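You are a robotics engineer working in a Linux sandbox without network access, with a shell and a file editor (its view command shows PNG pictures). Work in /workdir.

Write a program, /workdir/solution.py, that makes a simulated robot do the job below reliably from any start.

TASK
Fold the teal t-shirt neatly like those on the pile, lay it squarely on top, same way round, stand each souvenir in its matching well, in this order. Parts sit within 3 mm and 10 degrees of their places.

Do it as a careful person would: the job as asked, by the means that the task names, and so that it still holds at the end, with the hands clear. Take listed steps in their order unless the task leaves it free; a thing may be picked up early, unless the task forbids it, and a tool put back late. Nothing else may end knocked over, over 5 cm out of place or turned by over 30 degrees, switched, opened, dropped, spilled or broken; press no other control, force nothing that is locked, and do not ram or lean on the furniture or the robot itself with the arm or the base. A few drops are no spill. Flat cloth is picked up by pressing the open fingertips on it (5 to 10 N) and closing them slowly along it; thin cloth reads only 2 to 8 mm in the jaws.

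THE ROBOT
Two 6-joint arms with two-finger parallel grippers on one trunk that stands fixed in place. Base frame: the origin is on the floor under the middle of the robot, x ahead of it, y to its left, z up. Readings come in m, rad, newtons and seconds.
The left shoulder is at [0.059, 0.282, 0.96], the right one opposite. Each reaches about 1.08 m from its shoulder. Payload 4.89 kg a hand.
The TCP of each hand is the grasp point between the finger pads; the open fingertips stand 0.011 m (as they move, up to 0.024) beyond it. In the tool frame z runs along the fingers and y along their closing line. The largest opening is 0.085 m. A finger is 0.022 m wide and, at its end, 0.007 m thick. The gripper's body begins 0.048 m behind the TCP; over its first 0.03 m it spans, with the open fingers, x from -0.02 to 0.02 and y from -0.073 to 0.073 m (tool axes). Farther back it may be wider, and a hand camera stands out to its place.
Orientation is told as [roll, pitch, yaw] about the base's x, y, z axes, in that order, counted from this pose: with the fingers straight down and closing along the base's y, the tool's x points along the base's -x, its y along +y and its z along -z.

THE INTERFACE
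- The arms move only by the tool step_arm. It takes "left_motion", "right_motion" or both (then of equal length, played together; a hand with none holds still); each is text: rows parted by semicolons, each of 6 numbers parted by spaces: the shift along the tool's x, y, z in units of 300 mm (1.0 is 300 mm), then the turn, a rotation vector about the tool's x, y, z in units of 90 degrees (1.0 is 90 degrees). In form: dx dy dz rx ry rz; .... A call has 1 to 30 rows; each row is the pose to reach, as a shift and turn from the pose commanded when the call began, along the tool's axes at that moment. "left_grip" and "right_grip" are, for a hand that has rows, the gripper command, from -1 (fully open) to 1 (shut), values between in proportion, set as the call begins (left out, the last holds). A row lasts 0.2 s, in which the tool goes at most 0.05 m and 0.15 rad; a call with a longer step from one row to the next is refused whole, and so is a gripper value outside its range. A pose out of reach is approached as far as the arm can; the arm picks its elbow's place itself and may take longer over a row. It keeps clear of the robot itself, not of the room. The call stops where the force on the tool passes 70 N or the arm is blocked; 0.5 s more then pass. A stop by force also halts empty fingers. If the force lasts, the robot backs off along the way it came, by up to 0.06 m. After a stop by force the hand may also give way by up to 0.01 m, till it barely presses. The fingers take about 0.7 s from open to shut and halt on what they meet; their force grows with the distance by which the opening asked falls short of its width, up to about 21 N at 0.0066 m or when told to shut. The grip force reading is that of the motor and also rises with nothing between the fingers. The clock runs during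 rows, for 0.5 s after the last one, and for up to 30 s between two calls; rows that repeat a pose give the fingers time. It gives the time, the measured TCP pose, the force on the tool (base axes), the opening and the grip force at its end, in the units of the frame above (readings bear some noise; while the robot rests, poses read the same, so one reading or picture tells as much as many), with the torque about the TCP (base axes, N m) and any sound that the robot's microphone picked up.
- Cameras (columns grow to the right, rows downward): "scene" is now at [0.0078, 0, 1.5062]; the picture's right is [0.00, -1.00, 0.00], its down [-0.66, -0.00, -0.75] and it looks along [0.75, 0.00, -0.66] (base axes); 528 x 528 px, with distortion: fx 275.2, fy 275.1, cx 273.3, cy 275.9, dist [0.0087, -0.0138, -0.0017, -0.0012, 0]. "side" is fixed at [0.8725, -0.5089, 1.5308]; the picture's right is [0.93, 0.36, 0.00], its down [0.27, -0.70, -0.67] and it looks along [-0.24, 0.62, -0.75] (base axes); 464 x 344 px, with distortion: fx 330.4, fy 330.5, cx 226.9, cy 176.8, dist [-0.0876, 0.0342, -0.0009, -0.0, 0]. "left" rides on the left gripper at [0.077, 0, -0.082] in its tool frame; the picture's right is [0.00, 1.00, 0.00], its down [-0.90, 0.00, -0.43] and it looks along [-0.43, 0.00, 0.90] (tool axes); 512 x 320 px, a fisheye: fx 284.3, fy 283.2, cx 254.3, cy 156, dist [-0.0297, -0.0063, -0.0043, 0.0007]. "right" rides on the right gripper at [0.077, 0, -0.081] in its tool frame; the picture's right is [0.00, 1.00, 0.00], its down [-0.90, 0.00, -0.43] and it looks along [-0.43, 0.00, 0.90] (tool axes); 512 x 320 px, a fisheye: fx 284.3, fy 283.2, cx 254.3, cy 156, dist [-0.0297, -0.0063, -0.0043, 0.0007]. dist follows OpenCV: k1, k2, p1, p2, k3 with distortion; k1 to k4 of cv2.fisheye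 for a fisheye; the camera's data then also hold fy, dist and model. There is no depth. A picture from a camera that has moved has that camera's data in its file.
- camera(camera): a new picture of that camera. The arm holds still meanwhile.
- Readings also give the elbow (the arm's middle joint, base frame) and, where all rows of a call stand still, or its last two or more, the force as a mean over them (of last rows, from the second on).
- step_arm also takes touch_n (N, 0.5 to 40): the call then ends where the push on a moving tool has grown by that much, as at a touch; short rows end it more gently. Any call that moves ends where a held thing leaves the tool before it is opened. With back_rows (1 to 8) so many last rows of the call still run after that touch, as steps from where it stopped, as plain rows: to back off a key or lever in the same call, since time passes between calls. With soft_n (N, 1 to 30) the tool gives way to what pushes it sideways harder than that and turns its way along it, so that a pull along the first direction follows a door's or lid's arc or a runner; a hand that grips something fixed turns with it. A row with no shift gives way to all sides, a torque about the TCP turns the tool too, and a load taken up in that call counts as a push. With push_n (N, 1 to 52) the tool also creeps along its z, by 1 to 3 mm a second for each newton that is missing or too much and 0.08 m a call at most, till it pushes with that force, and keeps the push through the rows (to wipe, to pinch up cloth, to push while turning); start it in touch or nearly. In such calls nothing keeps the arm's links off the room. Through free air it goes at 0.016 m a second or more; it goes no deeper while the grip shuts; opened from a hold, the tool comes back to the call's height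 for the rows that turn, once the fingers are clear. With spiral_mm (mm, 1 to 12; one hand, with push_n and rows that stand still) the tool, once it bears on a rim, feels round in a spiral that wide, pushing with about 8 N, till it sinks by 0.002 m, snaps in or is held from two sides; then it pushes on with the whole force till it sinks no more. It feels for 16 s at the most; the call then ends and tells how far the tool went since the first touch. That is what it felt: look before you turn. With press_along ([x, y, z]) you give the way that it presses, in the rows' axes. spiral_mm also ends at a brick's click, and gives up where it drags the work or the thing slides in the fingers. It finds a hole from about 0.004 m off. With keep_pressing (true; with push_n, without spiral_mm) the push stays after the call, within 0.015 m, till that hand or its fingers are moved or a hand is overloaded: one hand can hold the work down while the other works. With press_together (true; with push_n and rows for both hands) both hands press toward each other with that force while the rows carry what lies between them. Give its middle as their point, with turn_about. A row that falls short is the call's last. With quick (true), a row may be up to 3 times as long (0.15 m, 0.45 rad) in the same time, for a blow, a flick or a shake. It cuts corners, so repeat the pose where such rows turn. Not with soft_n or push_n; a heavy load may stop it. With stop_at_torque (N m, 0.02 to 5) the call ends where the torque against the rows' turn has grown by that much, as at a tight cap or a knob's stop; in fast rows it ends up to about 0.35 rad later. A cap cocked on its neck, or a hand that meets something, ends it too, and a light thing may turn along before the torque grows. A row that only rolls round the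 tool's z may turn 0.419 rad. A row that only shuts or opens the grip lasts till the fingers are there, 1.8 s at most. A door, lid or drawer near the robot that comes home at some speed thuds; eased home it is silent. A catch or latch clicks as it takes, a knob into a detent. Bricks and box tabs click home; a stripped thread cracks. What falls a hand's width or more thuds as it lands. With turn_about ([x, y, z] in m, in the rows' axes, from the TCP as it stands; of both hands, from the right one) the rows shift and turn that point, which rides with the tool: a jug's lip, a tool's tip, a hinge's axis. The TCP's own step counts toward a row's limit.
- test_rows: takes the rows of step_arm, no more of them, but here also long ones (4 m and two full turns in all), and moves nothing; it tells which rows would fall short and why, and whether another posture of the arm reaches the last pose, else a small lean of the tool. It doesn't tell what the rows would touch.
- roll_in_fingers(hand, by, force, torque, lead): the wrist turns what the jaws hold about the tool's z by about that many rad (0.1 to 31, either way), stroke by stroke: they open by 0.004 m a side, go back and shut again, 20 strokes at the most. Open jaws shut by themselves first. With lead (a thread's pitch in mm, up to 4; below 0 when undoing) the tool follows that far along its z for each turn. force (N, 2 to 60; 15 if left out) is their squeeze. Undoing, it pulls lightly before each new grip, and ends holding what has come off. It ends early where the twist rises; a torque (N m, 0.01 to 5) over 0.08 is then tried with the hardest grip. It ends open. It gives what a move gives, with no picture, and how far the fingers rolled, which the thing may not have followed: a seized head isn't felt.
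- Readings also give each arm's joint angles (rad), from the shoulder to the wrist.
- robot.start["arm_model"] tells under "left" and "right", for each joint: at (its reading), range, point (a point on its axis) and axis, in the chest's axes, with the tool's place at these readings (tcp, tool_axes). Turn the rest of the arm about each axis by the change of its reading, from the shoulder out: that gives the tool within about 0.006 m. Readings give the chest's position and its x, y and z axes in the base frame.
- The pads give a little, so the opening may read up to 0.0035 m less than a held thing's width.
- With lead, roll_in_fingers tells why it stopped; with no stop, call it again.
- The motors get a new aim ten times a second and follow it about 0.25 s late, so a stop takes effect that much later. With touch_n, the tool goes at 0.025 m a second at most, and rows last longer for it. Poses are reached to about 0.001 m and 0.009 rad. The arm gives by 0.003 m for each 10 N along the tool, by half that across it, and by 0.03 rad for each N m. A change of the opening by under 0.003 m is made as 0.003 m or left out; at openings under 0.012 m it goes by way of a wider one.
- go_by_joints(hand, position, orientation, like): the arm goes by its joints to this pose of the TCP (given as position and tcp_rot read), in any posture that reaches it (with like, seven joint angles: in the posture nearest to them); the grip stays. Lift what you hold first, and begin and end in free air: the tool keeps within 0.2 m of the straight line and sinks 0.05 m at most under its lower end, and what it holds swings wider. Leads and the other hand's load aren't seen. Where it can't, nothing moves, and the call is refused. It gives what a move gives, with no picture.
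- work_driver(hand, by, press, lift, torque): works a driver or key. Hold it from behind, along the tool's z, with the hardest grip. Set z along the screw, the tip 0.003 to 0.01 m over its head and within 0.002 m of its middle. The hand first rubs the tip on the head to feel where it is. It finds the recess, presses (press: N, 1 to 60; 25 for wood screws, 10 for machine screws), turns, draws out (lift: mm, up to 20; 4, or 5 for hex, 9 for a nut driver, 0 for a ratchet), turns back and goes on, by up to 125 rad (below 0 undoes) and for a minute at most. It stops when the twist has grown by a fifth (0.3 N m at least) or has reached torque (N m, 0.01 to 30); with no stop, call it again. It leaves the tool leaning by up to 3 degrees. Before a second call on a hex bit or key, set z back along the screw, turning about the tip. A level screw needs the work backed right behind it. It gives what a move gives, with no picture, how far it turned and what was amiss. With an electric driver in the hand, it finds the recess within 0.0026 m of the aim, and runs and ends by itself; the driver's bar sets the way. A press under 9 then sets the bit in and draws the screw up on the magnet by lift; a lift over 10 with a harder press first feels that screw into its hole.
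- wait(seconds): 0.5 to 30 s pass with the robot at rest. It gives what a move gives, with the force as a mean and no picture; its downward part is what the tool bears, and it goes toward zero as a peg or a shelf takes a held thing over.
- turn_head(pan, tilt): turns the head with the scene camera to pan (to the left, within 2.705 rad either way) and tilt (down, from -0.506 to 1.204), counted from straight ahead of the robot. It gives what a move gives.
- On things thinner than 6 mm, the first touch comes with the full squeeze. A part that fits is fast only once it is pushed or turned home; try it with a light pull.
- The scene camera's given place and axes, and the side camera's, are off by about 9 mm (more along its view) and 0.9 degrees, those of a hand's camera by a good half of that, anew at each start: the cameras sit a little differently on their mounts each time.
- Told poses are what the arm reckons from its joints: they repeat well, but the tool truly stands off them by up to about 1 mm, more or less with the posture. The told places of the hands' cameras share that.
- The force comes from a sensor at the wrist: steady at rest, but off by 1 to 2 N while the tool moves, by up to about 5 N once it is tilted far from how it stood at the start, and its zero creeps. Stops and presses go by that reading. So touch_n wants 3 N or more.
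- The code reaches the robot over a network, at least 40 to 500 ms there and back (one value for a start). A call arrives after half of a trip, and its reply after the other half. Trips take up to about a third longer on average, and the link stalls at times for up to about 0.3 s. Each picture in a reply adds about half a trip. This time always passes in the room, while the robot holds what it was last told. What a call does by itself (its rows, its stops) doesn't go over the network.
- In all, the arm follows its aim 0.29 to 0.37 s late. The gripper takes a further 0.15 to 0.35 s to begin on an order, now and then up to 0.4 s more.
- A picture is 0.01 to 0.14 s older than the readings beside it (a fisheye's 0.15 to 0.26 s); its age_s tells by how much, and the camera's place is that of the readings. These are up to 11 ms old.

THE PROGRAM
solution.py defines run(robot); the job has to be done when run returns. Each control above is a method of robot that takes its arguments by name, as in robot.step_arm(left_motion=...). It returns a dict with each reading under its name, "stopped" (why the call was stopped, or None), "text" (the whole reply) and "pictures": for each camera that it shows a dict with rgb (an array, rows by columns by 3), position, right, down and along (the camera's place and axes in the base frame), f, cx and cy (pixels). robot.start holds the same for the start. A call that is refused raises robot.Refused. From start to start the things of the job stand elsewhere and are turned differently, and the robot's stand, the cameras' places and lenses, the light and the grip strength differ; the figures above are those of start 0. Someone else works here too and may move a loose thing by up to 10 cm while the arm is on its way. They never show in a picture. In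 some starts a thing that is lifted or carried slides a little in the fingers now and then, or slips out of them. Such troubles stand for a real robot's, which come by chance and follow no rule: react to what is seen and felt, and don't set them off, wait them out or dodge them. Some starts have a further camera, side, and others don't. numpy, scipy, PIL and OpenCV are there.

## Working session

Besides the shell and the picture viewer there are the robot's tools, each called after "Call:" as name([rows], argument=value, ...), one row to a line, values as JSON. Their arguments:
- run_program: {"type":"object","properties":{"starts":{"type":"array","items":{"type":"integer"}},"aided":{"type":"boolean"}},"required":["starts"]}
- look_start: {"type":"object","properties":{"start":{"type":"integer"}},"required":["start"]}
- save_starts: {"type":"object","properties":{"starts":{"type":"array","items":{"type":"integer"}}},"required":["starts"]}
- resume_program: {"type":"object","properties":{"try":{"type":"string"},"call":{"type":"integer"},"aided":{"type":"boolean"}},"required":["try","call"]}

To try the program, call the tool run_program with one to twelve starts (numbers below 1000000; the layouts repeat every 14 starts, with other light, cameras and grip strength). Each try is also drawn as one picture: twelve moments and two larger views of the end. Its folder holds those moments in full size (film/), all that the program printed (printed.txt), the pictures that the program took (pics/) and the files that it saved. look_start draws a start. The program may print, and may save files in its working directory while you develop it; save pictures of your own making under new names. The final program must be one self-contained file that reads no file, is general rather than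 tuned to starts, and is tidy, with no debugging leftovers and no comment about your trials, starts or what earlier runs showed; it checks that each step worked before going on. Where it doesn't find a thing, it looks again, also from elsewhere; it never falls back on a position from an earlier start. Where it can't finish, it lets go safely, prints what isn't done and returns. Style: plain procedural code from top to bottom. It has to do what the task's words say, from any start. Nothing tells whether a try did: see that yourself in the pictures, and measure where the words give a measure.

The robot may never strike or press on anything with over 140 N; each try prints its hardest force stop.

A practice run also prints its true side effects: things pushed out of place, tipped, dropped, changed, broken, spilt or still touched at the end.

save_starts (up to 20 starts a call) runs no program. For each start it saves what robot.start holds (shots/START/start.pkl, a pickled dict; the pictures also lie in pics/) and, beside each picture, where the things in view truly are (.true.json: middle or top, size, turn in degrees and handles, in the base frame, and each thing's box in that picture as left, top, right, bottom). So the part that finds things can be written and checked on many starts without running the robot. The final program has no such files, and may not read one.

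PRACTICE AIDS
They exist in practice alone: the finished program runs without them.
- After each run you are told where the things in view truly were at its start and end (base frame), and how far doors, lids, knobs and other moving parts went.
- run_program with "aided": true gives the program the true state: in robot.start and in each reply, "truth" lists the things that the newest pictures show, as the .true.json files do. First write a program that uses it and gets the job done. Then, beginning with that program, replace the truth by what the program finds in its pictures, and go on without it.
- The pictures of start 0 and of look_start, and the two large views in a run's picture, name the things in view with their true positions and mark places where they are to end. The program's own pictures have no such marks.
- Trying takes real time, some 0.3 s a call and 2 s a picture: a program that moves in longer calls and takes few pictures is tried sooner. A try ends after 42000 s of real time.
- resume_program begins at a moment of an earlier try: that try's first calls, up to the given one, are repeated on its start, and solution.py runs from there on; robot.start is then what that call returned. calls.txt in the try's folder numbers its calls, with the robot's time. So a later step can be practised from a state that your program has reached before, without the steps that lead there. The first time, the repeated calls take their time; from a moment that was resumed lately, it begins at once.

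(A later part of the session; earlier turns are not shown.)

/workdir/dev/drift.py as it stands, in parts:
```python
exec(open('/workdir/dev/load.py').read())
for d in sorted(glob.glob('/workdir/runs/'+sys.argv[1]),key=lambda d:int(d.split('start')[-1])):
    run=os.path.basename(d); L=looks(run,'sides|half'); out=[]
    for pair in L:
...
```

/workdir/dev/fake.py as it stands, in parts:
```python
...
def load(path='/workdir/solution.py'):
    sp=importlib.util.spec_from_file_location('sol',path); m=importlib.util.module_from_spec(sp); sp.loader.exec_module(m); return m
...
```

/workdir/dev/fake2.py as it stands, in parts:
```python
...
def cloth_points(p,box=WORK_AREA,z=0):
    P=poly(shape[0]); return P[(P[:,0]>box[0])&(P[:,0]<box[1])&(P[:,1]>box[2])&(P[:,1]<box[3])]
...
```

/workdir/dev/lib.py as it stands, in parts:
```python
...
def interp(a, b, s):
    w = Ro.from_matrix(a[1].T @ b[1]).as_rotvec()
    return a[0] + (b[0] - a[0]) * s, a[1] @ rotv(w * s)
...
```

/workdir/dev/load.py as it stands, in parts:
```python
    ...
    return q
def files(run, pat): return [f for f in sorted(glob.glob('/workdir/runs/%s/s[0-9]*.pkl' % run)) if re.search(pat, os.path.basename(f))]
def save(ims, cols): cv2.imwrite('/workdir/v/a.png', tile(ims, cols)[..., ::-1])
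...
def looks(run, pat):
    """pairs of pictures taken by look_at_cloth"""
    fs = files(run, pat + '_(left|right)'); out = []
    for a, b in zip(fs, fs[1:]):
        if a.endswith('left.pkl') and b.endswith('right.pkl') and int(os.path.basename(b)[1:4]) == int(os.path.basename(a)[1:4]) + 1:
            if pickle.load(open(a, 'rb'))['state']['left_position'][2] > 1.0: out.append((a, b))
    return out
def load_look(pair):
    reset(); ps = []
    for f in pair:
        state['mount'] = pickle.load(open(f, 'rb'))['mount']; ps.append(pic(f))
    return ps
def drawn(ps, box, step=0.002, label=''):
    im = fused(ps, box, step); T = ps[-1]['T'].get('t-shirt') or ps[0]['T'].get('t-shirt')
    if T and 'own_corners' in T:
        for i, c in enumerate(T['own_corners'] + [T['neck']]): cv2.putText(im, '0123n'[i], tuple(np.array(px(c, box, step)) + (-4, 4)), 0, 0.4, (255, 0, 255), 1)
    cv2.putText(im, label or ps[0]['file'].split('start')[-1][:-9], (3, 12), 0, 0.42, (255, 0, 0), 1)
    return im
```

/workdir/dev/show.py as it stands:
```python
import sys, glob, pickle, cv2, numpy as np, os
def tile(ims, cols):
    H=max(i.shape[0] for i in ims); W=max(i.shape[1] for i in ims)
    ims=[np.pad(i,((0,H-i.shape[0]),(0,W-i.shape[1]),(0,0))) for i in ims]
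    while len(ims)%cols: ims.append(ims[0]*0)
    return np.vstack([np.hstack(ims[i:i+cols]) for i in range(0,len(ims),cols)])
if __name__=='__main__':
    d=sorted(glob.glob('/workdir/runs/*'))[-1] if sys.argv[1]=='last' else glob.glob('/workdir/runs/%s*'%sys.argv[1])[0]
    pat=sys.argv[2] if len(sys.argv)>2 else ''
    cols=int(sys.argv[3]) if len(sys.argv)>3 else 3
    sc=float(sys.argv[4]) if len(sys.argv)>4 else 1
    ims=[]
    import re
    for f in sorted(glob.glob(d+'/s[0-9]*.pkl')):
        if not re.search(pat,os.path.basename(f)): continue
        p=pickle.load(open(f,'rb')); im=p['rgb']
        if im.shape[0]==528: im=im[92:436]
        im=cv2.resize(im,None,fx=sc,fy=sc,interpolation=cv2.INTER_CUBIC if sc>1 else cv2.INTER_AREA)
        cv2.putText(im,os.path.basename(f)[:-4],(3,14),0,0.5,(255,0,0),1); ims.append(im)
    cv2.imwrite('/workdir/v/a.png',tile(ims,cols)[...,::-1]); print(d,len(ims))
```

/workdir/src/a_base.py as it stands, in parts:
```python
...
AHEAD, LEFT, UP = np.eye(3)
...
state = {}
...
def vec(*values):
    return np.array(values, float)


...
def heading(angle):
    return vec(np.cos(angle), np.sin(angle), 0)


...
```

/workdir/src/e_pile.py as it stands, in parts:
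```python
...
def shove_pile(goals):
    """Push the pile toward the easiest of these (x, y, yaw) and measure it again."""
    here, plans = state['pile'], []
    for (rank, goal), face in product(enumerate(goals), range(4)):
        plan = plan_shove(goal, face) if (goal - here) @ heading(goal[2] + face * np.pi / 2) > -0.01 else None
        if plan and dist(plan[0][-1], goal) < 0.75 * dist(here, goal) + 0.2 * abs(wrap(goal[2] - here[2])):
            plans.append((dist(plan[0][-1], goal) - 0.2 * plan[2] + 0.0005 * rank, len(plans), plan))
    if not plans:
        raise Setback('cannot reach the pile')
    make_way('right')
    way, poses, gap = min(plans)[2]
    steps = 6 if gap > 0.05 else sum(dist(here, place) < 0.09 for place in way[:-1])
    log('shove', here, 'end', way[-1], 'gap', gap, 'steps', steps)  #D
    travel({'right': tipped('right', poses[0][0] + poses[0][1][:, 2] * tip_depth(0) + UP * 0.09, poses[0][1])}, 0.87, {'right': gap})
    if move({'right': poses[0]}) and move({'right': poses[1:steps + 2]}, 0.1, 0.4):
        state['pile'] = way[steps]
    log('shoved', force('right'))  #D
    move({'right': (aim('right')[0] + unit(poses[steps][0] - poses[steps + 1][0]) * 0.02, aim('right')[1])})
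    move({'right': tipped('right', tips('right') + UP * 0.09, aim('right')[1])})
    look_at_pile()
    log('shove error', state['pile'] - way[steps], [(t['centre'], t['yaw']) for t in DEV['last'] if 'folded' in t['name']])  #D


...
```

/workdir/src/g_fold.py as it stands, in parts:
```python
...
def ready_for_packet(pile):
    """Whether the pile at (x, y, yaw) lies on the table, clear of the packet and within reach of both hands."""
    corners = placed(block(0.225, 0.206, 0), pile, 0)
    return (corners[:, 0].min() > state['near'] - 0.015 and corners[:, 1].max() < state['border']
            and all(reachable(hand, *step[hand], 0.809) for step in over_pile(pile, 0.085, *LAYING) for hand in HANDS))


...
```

```bash
cd /workdir && cat src/a_base.py
```

```text
"""Fold the teal t-shirt, lay it on the pile and stand the souvenirs in their wells.

The middle of the table is cleared first. The shirt is opened out by its corners, laid face down
and folded with both hands. The pile is slid within reach of both hands for the packet, then pile
and stand go back where they were and the souvenirs are set into their wells.
"""
from itertools import product

import cv2
import numpy as np
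from scipy.ndimage import binary_fill_holes
from scipy.spatial.transform import Rotation

HANDS = ('left', 'right')
OTHER = {'left': 'right', 'right': 'left'}
SIDE = {'left': 1, 'right': -1}
AHEAD, LEFT, UP = np.eye(3)
FINGERS_DOWN = np.diag([-1.0, 1.0, -1.0])
WIDE = 0.085
TABLE = 0.74

state = {}


class Setback(Exception):
    """A step did not work out."""


# ---------------------------------------------------------------- geometry

def vec(*values):
    return np.array(values, float)


def unit(v):
    return np.asarray(v, float) / max(np.linalg.norm(v), 1e-12)


def dist(a, b):
    """Distance as seen from above."""
    return float(np.hypot(a[0] - b[0], a[1] - b[1]))


def level(p, z):
    return vec(p[0], p[1], z)


def heading(angle):
    return vec(np.cos(angle), np.sin(angle), 0)


def bearing(v):
    return float(np.arctan2(v[1], v[0]))


def wrap(angle, period=2 * np.pi):
    return (angle + period / 2) % period - period / 2


def spin(rotvec):
    return Rotation.from_rotvec(np.asarray(rotvec, float)).as_matrix()


def angle_between(a, b):
    return Rotation.from_matrix(a.T @ b).magnitude()


def down(yaw=0.0, tilt=0.0, roll=0.0):
    """Tool axes with the fingers down, tilted toward the heading `yaw` and closing across it."""
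    return Rotation.from_euler('xyz', [roll, -tilt, yaw]).as_matrix() @ FINGERS_DOWN


def blend(a, b, share):
    turn = Rotation.from_matrix(a[1].T @ b[1]).as_rotvec()
    return a[0] + (b[0] - a[0]) * share, a[1] @ spin(turn * share)


def tip_depth(opening):
    """How far the fingertips stand beyond the TCP."""
    return np.sqrt(0.0572 ** 2 - (opening / 2 - 0.0054) ** 2) - 0.0328


def tips_at(point, axes, opening=0.0):
    """The tool pose that puts the fingertips at a point."""
    return np.asarray(point, float) - axes[:, 2] * tip_depth(opening), axes


# ---------------------------------------------------------------- reach

def arm_base(hand):
    return vec(0.06, 0.42 * SIDE[hand], 0.96)


def outward(hand, p):
    return bearing(np.asarray(p) - arm_base(hand))


def posture(hand, p, axes):
    """Stretch of the two long links, the three wrist angles and the height of the forearm's end, with the elbow up."""
    s, z = -SIDE[hand], axes[:, 2]
    wrist = np.asarray(p) - 0.242 * z - arm_base(hand)
    swing = bearing(wrist) - np.arcsin(np.clip(s * 0.134 / np.hypot(wrist[0], wrist[1]), -1, 1))
    u, v = heading(swing), heading(swing + np.pi / 2)
    link = unit(np.cross(z, v))
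    x, y = (wrist - 0.1 * link) @ u, wrist[2] - 0.1 * link[2]
    stretch = np.hypot(x, y)
    elbow = np.arccos(np.clip((stretch ** 2 - 0.425 ** 2 - 0.392 ** 2) / (2 * 0.425 * 0.392), -1, 1))
    shoulder = np.arctan2(x, y) - np.arctan2(0.392 * np.sin(elbow), 0.425 + 0.392 * np.cos(elbow))
    pitch = shoulder + elbow + np.arctan2(link[2], link @ u)
    roll = s * np.arctan2(np.cross(link, -axes[:, 0]) @ z, link @ -axes[:, 0])
    return stretch, pitch, np.arccos(np.clip(s * z @ v, -1, 1)), roll, y + arm_base(hand)[2]


def reachable(hand, p, axes, limit=0.806):
    stretch, pitch, bend, roll, forearm = posture(hand, p, axes)
    joints_allow = -1.05 < pitch < 4.65 and 0.3 < bend < 2.84 and abs(roll) < 2.95
    return 0.2 < stretch < limit and joints_allow and forearm > TABLE + 0.11


def raised(hand, pose, z):
    """The pose lifted toward the height z as far as the arm reaches."""
    for height in np.arange(z, pose[0][2], -0.01):
        if posture(hand, level(pose[0], height), pose[1])[0] < 0.809:
            return level(pose[0], height), pose[1]
    return pose


def least_tilt(hand, tip, yaw, rise=0.04):
    """The least tilt toward the heading `yaw` with which the fingertips reach a place, or None."""
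    for tilt in np.arange(0, 0.8, 0.04):
        if reachable(hand, *tips_at(tip + UP * rise, down(yaw, tilt))):
            return tilt
    return None


# ---------------------------------------------------------------- motion

def call(control, **arguments):
    reply = getattr(state['robot'], control)(**arguments)
    if 'left_position' in reply:
        state['reading'] = reply
    return reply


def measured(hand):
    roll, pitch, yaw = state['reading'][hand + '_tcp_rot']
    return np.array(state['reading'][hand + '_position']), down(yaw, -pitch, roll)


def opening(hand):
    return state['reading'][hand + '_grip_width']


def force(hand):
    return np.array(state['reading'][hand + '_force'])


def aim(hand):
    """The pose that the hand was last sent to."""
    return state['aim'][hand]


def play(paths, grips=None, **options):
    """One call of step_arm through the given poses. Tells whether it ran to its end."""
    for hand, path in paths.items():
        origin, axes = aim(hand)
        rows = [np.r_[axes.T @ (p - origin) / 0.3, Rotation.from_matrix(axes.T @ r).as_rotvec() / (np.pi / 2)]
                for p, r in path]
        options[hand + '_motion'] = ';'.join(' '.join('%.5f' % value for value in row) for row in rows)
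        if grips and hand in grips:
            options[hand + '_grip'] = float(np.clip(1 - 2 * grips[hand] / WIDE, -1, 1))
    reply = call('step_arm', **options)
    done = not reply['stopped'] and 'out of reach' not in reply['text']
    for hand, path in paths.items():
        kept = done and 'push_n' not in options and np.linalg.norm(measured(hand)[0] - path[-1][0]) < 0.02
        state['aim'][hand] = path[-1] if kept else measured(hand)
    check_reply(reply, paths, done)  #D
    return done


def move(ways, speed=0.2, turn=0.7, grips=None, settle=0, **options):
    """Move hands together through poses (hand -> pose or list of poses), in m/s and rad/s."""
    ways = {hand: way if isinstance(way, list) else [way] for hand, way in ways.items()}
    paths = {hand: [aim(hand)] for hand in ways}
    for goals in zip(*ways.values()):
        legs = [(paths[hand][-1], goal) for hand, goal in zip(ways, goals)]
        seconds = max(max(np.linalg.norm(b[0] - a[0]) / speed, angle_between(a[1], b[1]) / turn) for a, b in legs)
        rows = int(np.ceil(seconds / 0.2 - 1e-4))
        for hand, (a, b) in zip(ways, legs):
            paths[hand] += [blend(a, b, (k + 1) / rows) for k in range(rows)]
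    paths = {hand: (path[1:] or path) + path[-1:] * settle for hand, path in paths.items()}
    if speed > 0.24 or turn > 0.74:
        options['quick'] = True
    for first in range(0, len(next(iter(paths.values()))), 30):
        if not play({hand: path[first:first + 30] for hand, path in paths.items()}, grips, **options):
            return False
        grips = None
    return True


def grip(grips, rows=3):
    return play({hand: [aim(hand)] * rows for hand in grips}, grips)


def travel(goals, height=0.86, grips=None, speed=0.35, settle=0):
    """Take hands to poses by going up, across and down, never rolling a wrist through its stop."""
    ways = {}
    for hand, goal in goals.items():
        start, end = raised(hand, aim(hand), height), raised(hand, goal, height)
        middle = blend(start, end, 0.5)
        rolls = [posture(hand, *blend(start, end, s))[3] for s in np.linspace(0, 1, 12)]
        if np.abs(np.diff(rolls)).max() > 2.0:
            middle = middle[0], middle[1] @ spin(UP * np.pi)
        ways[hand] = [start, within_reach(hand, middle), end, goal]
    return move(ways, speed, 1.3, grips, settle)


def within_reach(hand, pose):
    """The pose drawn back toward the arm's base until the arm reaches it."""
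    p, axes = pose
    while posture(hand, p, axes)[0] > 0.81 and dist(p, arm_base(hand)) > 0.5:
        p = p - heading(outward(hand, p)) * 0.01
    return p, axes


def rest_pose(hand):
    return vec(0.55, 0.42 * SIDE[hand], 1.03), down()
```

```bash
cd /workdir && cat > dev/neck.py <<'E'
exec(open('/workdir/dev/load.py').read())
data=[]
for d in sorted(glob.glob('/workdir/runs/'+sys.argv[1]),key=lambda d:int(d.split('start')[-1])):
    run=os.path.basename(d)
    for k,pair in enumerate(looks(run,'sides|half')):
        ps=load_look(pair); T=ps[0]['T']['t-shirt']
        data.append((run,k,cloth_points(ps),np.array(T['neck']),np.array(T['own_corners'])))
pickle.dump(data,open('/workdir/v/necks.pkl','wb'))
ims=[]
for run,k,pts,n,C in data:
    im=np.full((110,300,3),255,np.uint8); q=((pts-n)[:,:2]/0.001).round().astype(int)
    for dx,dy in product((0,1),(0,1)):
        ok=(q[:,0]<78)&(q[:,0]>-28)&(abs(q[:,1])<148); im[80-q[ok,0]-dx,150-q[ok,1]-dy]=(40,130,130)
    cv2.circle(im,(150,80),2,(255,0,0),-1); cv2.putText(im,run[4:]+'/%d'%k,(3,105),0,0.4,(255,0,0),1); ims.append(im)
save(ims,4)
E
python3 dev/neck.py '018_*'
```

```text
(no output)
```

View /workdir/v/a.png

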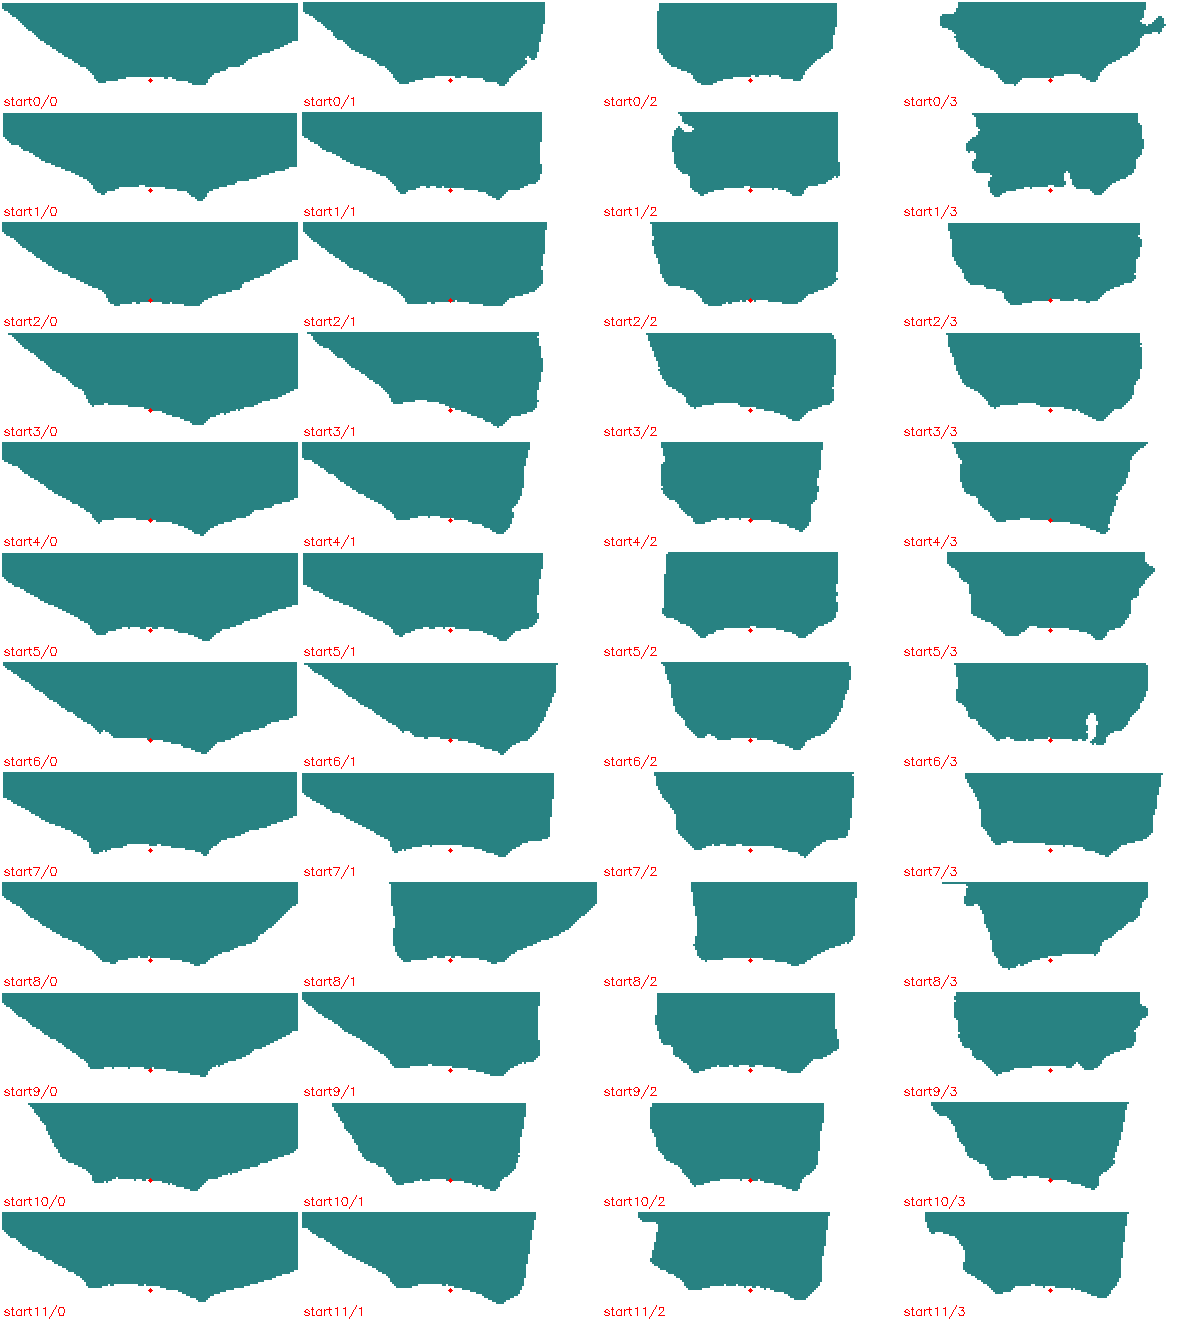

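```bash
cd /workdir && for k in 0 1 2 3 4 5 6 7 8 9 10 11; do echo "-- $k $(sed -n '/== fetch/,/== lay$/p' runs/018_start$k/log.txt | grep 'shove \[\|shove error' | sed 's/^[^ ]* //; s/ \[(.*//; s/ steps.*//; s/, /,/g; s/shove error/ERR/; s/shove //' | sed 's/\(\.[0-9][0-9][0-9]\)[0-9]/\1/g' | tr '\n' ' ')"; done
cat > dev/ready.py <<'E'
exec(open('/workdir/dev/load.py').read())
state.update(near=0.57,border=-0.125)
for yaw in np.arange(0.1,1.11,0.1):
    print('yaw %.1f'%yaw)
    for dy in (0.0,-0.02,-0.04,-0.06):
        y=state['border']-0.001-0.1125*np.sin(yaw)-0.103*np.cos(yaw)+dy
        print('  y %.3f'%y,''.join('#' if ready_for_packet(vec(x,y,yaw)) else '.' for x in np.arange(0.66,0.9,0.01)))
E
python3 dev/ready.py | paste - - - - - 
```

```text
-- 0 [0.888,-0.506,-0.539] end [0.779,-0.298,0.6] gap 0.085 ERR [-0.004,0.005,0.017] 
-- 1 [0.828,-0.613,-0.239] end [0.82,-0.241,0.2] gap 0.085 ERR [-0.006,0.002,0.090] 
-- 2 [0.846,-0.613,0.444] end [0.72,-0.266,0.4] gap 0.06 ERR [-0.011,0.001,0.041] 
-- 3 [0.780,-0.616,0.150] end [0.72,-0.255,0.2] gap 0.085 ERR [-0.011,0.002,0.103] 
-- 4 [0.855,-0.575,0.119] end [0.82,-0.229,0.1] gap 0.085 ERR [-0.009,-0.000,0.050] 
-- 5 [0.858,-0.638,0.293] end [0.74,-0.257,0.3] gap 0.04 ERR [0.002,0.005,0.013] [0.821,-0.506,0.309] end [0.74,-0.257,0.3] gap 0.085 ERR [-0.011,0.002,0.093] 
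-- 6 [0.833,-0.519,-0.459] end [0.799,-0.284,0.7] gap 0.085 ERR [-0.010,-0.003,0.105] [0.789,-0.288,0.805] end [0.770,-0.280,0.7] gap 0.085 ERR [-0.009,0.001,0.08] [0.761,-0.278,0.78] end [0.711,-0.252,0.5] gap 0.085 ERR [-0.008,0.001,0.083] [0.703,-0.250,0.583] end [0.8,-0.247,0.1] gap 0.085 [0.8,-0.247,0.1] end [0.833,-0.519,-0.459] gap 0.085 
-- 7 [0.747,-0.737,0.173] end [0.7,-0.253,0.1] gap 0.085 ERR [-0.009,-0.005,0.044] 
-- 8 [0.744,-0.530,0.212] end [0.7,-0.283,0.2] gap 0.085 ERR [-0.008,0.003,0.099] 
-- 9 [0.854,-0.490,0.576] end [0.74,-0.288,0.5] gap 0.085 ERR [-0.015,0.002,0.1] 
-- 10 [0.872,-0.619,0.215] end [0.8,-0.251,0.2] gap 0.06 ERR [-0.01,0.004,0.094] 
-- 11 [0.808,-0.708,0.209] end [0.7,-0.225,0.2] gap 0.085 ERR [-0.013,0.006,0.079] 
yaw 0.1	  y -0.240 ..##################....	  y -0.260 ..#################.....	  y -0.280 ..###############.......	  y -0.300 ..##############........
yaw 0.2	  y -0.249 ...#################....	  y -0.269 ...################.....	  y -0.289 ...##############.......	  y -0.309 ...#############........
yaw 0.3	  y -0.258 ....################....	  y -0.278 ....###############.....	  y -0.298 ....#############.......	  y -0.318 ....###########.........
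yaw 0.4	  y -0.265 ....################....	  y -0.285 ....##############......	  y -0.305 ....#############.......	  y -0.325 ....###########.........
yaw 0.5	  y -0.270 .....###############....	  y -0.290 .....#############......	  y -0.310 .....###########........	  y -0.330 .....#########..........
yaw 0.6	  y -0.275 .....##############.....	  y -0.295 .....#############......	  y -0.315 .....###########........	  y -0.335 .......#######..........
yaw 0.7	  y -0.277 .......############.....	  y -0.297 ...........#####........	  y -0.317 ........................	  y -0.337 ........................
yaw 0.8	  y -0.278 ........................	  y -0.298 ........................	  y -0.318 ........................	  y -0.338 ........................
yaw 0.9	  y -0.278 ........................	  y -0.298 ........................	  y -0.318 ........................	  y -0.338 ........................
yaw 1.0	  y -0.276 ........................	  y -0.296 ........................	  y -0.316 ........................	  y -0.336 ........................
yaw 1.1	  y -0.273 ........................	  y -0.293 ........................	  y -0.313 ........................	  y -0.333 ........................
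```

```bash
cd /workdir && cat dev/fake2.py; cat dev/build.sh; grep -n "def make_way" -A12 src/d_carry.py
```

```text
"""Kinematic stand-in: checks rows and reach of the cloth moves."""
import sys; sys.path.insert(0,'/workdir/dev')
exec(open('/workdir/dev/load.py').read())
exec(open('/workdir/dev/links.py').read())
class Fake:
    class Refused(Exception): pass
    def __init__(s):
        s.pose={h:rest_pose(h) for h in HANDS}; s.r={'t':0.0,'stopped':None,'text':''}; s.bad=[]
        for h in HANDS: s.r[h+'_grip_width']=0.085; s.r[h+'_gripper_force']=0
        s.sync()
    def sync(s):
        for h in HANDS:
            p,R=s.pose[h]; s.r[h+'_position']=list(p); s.r[h+'_tcp_rot']=list(Rotation.from_matrix(R@FINGERS_DOWN).as_euler('xyz'))
            w=s.r[h+'_grip_width']; low=(p+R[:,2]*tip_depth(w))[2]-0.011*abs(R[2,0])-abs(R[2,1])*(w/2+0.004)
            s.r[h+'_force']=[0,0,max(0,TABLE+0.002-low)*3300]
            if low<TABLE-0.005: s.bad.append((s.r['t'],h,'deep',round(low,4)))
    def step_arm(s,**kw):
        s.r=dict(s.r); way={}
        for h in HANDS:
            if h+'_motion' not in kw: continue
            rows=np.array([[float(x) for x in row.split()] for row in kw[h+'_motion'].split(';')]); n=len(rows); assert n<=30
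            p0,R0=last=s.pose[h]; k=3 if kw.get('quick') else 1; way[h]=[]
            for row in rows:
                p=p0+R0@row[:3]*0.3; R=R0@spin(row[3:]*np.pi/2)
                assert np.linalg.norm(p-last[0])<=0.0501*k and angle_between(last[1],R)<=0.1501*k,(h,row)
                last=(p,R); way[h].append(last)
                if not reachable(h,p,R,0.8135): s.bad.append((round(s.r['t'],1),DEV['tag'],h,np.round(p,3).tolist(),np.round(posture(h,p,R),3).tolist()))
            s.pose[h]=last
            if h+'_grip' in kw: s.r[h+'_grip_width']=max(0.003,(1-kw[h+'_grip'])/2*0.085)
        for i in range(n):
            P={h:(way[h][i] if h in way else s.pose[h]) for h in HANDS}
            H={h:P[h][0]+np.vstack([hand_hull(s.r[h+'_grip_width']),[(x,y,z) for x in(-.04,0,.04) for y in (-.04,0,.04) for z in (-.1,-.14,-.18,-.24)]])@P[h][1].T for h in HANDS}
            d=np.linalg.norm(H['left'][:,None]-H['right'][None],axis=2).min()
            c=clearance(P['left'],P['right'])
            if c[0]<0.05: s.bad.append((round(s.r['t'],1),DEV['tag'],'links',c,i,n))
            if d<0.025: s.bad.append((round(s.r['t'],1),DEV['tag'],'close',round(d,3),i,n,P['left'][0].round(2),P['right'][0].round(2)))
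        s.r['t']+=n*0.2+0.7; s.sync(); return s.r
DEV={'tag':''}
def tag(t): DEV['tag']=t; print('%.0f'%state['reading']['t'],t,end=' | ')
def views(t): pass
def true_corner(p): pass
def check_reply(*a): pass
def photo(c): return None
def poly(P):
    im=np.zeros((700,700),np.uint8); cv2.fillPoly(im,[np.round((np.array(P)-[0.3,-0.7])/0.002).astype(np.int32)],1)
    return np.c_[np.argwhere(im)[:,::-1]*0.002+[0.3,-0.7],np.zeros(int(im.sum()))]
shape=[None]
def cloth_points(p,box=WORK_AREA,z=0):
    P=poly(shape[0]); return P[(P[:,0]>box[0])&(P[:,0]<box[1])&(P[:,1]>box[2])&(P[:,1]<box[3])]
_release=release
def release(*a):
    if nxt: shape[0]=nxt.pop(0)
    _release(*a)
def shows_print(*a): return True
def compare(*a): pass
def look_at_pile(): travel({'left': rest_pose('left'), 'right': looking_at('right', level(state['pile'], 0.78), 0.4, aside=0.38)}, 0.95); return state['pile']
DEV['last']=[]
HOMES=[(0.887,-0.507,-0.57),(0.829,-0.613,-0.24),(0.847,-0.614,0.445),(0.781,-0.616,0.15),(0.856,-0.576,0.12),(0.857,-0.638,0.3),(0.834,-0.52,-0.47),(0.75,-0.737,0.17),(0.748,-0.53,0.2),(0.854,-0.491,0.55),(0.873,-0.62,0.21),(0.81,-0.707,0.21),(0.858,-0.604,-0.4),(0.769,-0.628,0.19),(0.92,-0.6,0),(0.9,-0.7,0.4)]
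def report(R):
    print(); seen=set()
    for b in R.bad:
        if b[:3] not in seen: print('  ',min([c for c in R.bad if c[:3]==b[:3]],key=lambda c:c[3]))
        seen.add(b[:3])
for near,drag,tuck in ((0.545,1,0),(0.6,0,0),(0.6,1,1)):
    R=Fake(); state.update(robot=R,reading=R.r,near=near,aim=dict(R.pose)); M=MIDDLE; DEV.update(drag=drag,tuck=tuck); tip=(0.87,-0.06)
    shape[0]=[tip,(tip[0]+0.1,tip[1]-0.1),(tip[0]-0.1,tip[1]-0.1)]
    nxt=[[(0.83,0.26),(0.88,0),(0.84,-0.25),(0.72,0)],[(near+.42,0.28),(near+.42,-0.3),(near+0.24,-0.18),(near+0.12,-0.19),(near+0.2,0.1)],[(near+.42,0.15),(near+.42,-0.19),(near+0.07,-0.18),(near+0.07,0.14)]]
    tag('hem'); w=take_hem(1)
    tag('laydown'); lay_face_down(0.31); e=min(near+.47,1.035)+0.025
    full=lambda s:[(e,M+s*(.1 if tuck else .16)),(e-.25,M+s*.17),(e-.24,M+s*.22),(e-.33,M+s*.27),(e-.44,M+s*.055),(e-.43,M)]
    done=lambda s:[(e,M+s*.09),(e-.41,M+s*.1),(e-.44,M+s*.055),(e-.43,M)]
    shape[0]=full(1)+full(-1)[::-1]
    nxt=[done(1)+full(-1)[::-1],done(1)+done(-1)[::-1]]
    tag('sides'); P,F=fold_sides()
    tag('half'); fold_half(P,F)
    shape[0]=[(e-.23,M+.1),(e-.23,M-.1),(e-.46,M-.1),(e-.46,M+.1)]
    P=cloth_points(look_at_cloth(0.72)); state['border']=M-0.11; state['top']=PILE_TOP
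    state['pile']=vec(*HOMES[0]); state.pop('home',None); tag('fetch'); fetch_pile(); print(state['pile'],end='')
    tag('lay'); lay_on_pile(P); tag('return'); return_pile(); tag('end'); report(R)
_shove=shove_pile
def log(*a):
    if a[0]=='shove': print('g%.0f/%d'%(a[5]*1000,a[7]),end='')
def shove_pile(g): t=time.time(); _shove(g); print('->',state['pile'].round(2),'%.1fs'%(time.time()-t),end=' ')
for near in ():
  for H in HOMES:
    R=Fake(); state.update(robot=R,reading=R.r,near=near,aim=dict(R.pose),pile=vec(*H),border=-0.14); state.pop('home',None); print(near,H,end=' ')
    try: fetch_pile(); print('| back',end=' '); return_pile()
    except Setback as e: print(e,end='')
    report(R)
#!/bin/bash
# dev/build.sh MAIN : dev build
cd /workdir; cat src/[a-y]_*.py src/z_dev.py "$@" > solution.py; python3 -c "import ast;ast.parse(open('/workdir/solution.py').read())"
8:def make_way(hand):
9-    """Send the other hand to its rest."""
10-    other = OTHER[hand]
11-    if np.linalg.norm(aim(other)[0] - rest_pose(other)[0]) > 0.05:
12-        travel({other: rest_pose(other)}, 0.9)
13-
14-
15-def view_from(x, y):
16-    """A picture of the table from a hand above this place."""
17-    hand = 'left' if y > -0.1 else 'right'
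18-    make_way(hand)
19-    spot = vec(x, y, 1.0)
20-    yaw = 0.5 * outward(hand, spot)
```

```bash
cd /workdir && cat > dev/neck2.py <<'E'
exec(open('/workdir/dev/load.py').read())
data=pickle.load(open('/workdir/v/necks.pkl','rb'))
def find_neck(points, along):
    """The middle between the two peaks of the neck, at the end of the cloth from which `along` leads away."""
    left = np.cross(UP, along)
    up, aside = points @ along, points @ left
    places = np.arange(aside.min(), aside.max(), 0.002)
    edge = np.array([up[np.abs(aside - place) < 0.002].min(initial=2.0) for place in places])
    offsets = np.arange(-0.072, 0.073, 0.002)
    neckline = np.interp(np.abs(offsets), (0, 0.03, 0.051, 0.064, 0.075), (0.008, 0.006, 0, 0.013, 0.019))
    fits = []
    for middle, slope in product(places[edge < up.min() + 0.03], np.arange(-0.2, 0.21, 0.04)):
        rest = np.interp(middle + offsets, places, edge, 2.0, 2.0) - neckline - slope * offsets
        fits.append((np.minimum(np.abs(rest - np.median(rest)), 0.008).mean(), middle, np.median(rest)))
    misfit, middle, end = min(fits)
    return along * end + left * middle, misfit
for run,k,pts,n,C in data:
    if k==0: print(); print(run[4:].ljust(8),end='')
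    q,m=find_neck(pts,heading(-0.07)); print('  %5.1f %5.1f (%.1f)'%(*((q-n)[:2]*1000),m*1000),end='')
E
time python3 dev/neck2.py
```

```text
start0     -4.1  -2.1 (0.8)   -3.9  -2.4 (1.1)   -3.1   1.9 (1.7)   -3.2  -6.7 (2.7)
start1     -5.0  -0.8 (1.8)   -5.0   0.2 (1.1)   -4.5   0.6 (1.5)   -3.5   0.4 (1.9)
start2     -9.0 -13.0 (2.6)   -8.0 -11.3 (2.2)   -6.9  -8.9 (2.4)   -6.5 -12.6 (2.8)
start3     -5.4   6.1 (1.2)   -3.9   5.5 (1.6)   -3.5   5.1 (1.5)   -2.8   6.5 (1.7)
start4     -7.6  -2.8 (1.6)   -5.7   2.1 (1.7)   -6.2   2.0 (1.8)   -7.2   1.3 (1.7)
start5     -6.1  -7.5 (1.9)   -5.4   4.2 (2.1)   -5.6  -4.9 (2.1)   -5.9  -5.2 (1.8)
start6     -6.7  -4.6 (1.1)   -6.1  -2.7 (1.4)   -4.4   2.8 (1.4)   -4.7   0.6 (1.4)
start7     -2.7  -4.9 (1.7)   -3.2  -3.4 (1.6)   -1.8   4.6 (1.8)   -1.2  -6.1 (1.7)
start8     -4.8  -4.2 (1.0)   -3.6  -3.8 (1.9)   -4.5  -3.2 (1.8)   -2.3  -7.8 (2.8)
start9     -4.2   5.9 (1.5)   -3.5   2.6 (0.9)   -3.2   5.5 (0.9)   -2.4   5.3 (1.3)
start10    -6.7   6.6 (1.1)   -7.0   5.4 (1.8)   -7.0   5.7 (1.5)   -4.2   7.3 (1.8)
start11    -2.2   9.3 (1.7)   -5.3   0.9 (1.9)   -3.1  10.6 (1.7)   -4.8   3.5 (2.0)
real	0m1.851s
user	0m2.019s
sys	0m0.036s
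```

```bash
cd /workdir && python3 - <<'E'
s=open('dev/neck2.py').read()
a=s.index('    offsets = np.arange'); b=s.index('    misfit, middle, end')
s=s[:a]+'''    offsets, fits = np.arange(-0.072, 0.073, 0.002), []
    for middle, half, slope in product(places[edge < up.min() + 0.03], (0.046, 0.051, 0.056), np.arange(-0.2, 0.21, 0.04)):
        neckline = np.interp(np.abs(offsets) - half, (-0.05, -0.02, 0, 0.013, 0.03), (0.008, 0.006, 0, 0.013, 0.022))
        rest = np.interp(middle + offsets, places, edge, 2.0, 2.0) - neckline - slope * offsets
        fits.append((np.minimum(np.abs(rest - np.median(rest)), 0.008).mean(), middle, np.median(rest)))
'''+s[b:]
open('dev/neck2.py','w').write(s)
E
time python3 dev/neck2.py
```

```text
start0     -4.2  -2.1 (0.8)   -4.0  -2.4 (1.1)   -3.3   1.9 (1.2)   -1.7  -0.8 (1.9)
start1     -4.5  -0.9 (1.7)   -5.1   0.2 (1.1)   -4.6   0.6 (1.6)   -3.5   0.4 (1.9)
start2     -7.8  -9.0 (1.9)   -8.2  -7.3 (1.4)   -6.5  -4.9 (1.4)   -5.5  -8.6 (2.4)
start3     -5.9   4.2 (1.0)   -4.0   5.5 (1.6)   -2.9   7.1 (1.2)   -3.5   2.5 (1.0)
start4     -7.7  -0.8 (1.1)   -5.8   2.1 (1.7)   -6.8   0.0 (1.7)   -7.8  -0.7 (1.3)
start5     -6.6  -1.5 (1.3)   -6.3   0.2 (1.5)   -5.1  -0.9 (1.5)   -5.9  -3.2 (1.8)
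start6     -6.6  -2.6 (1.1)   -6.2  -2.7 (1.4)   -4.4   2.8 (1.4)   -4.8   0.6 (1.4)
start7     -3.0  -0.9 (1.2)   -3.0   0.6 (1.3)   -2.9   0.7 (0.7)   -1.0  -2.1 (0.9)
start8     -4.9  -4.2 (1.0)   -3.6  -3.8 (1.5)   -4.8  -3.2 (1.4)   -1.9 -13.9 (2.8)
start9     -4.6   1.9 (1.0)   -3.5   2.6 (0.9)   -3.2   5.5 (0.9)   -2.7   5.3 (1.0)
start10    -6.8   6.6 (1.1)   -7.1   5.4 (1.4)   -6.7   7.7 (1.5)   -3.8   9.3 (1.7)
start11    -3.7   5.3 (1.5)   -4.7   0.9 (1.5)   -4.6   4.7 (1.2)   -4.0   3.4 (1.5)
real	0m5.191s
user	0m5.309s
sys	0m0.057s
```

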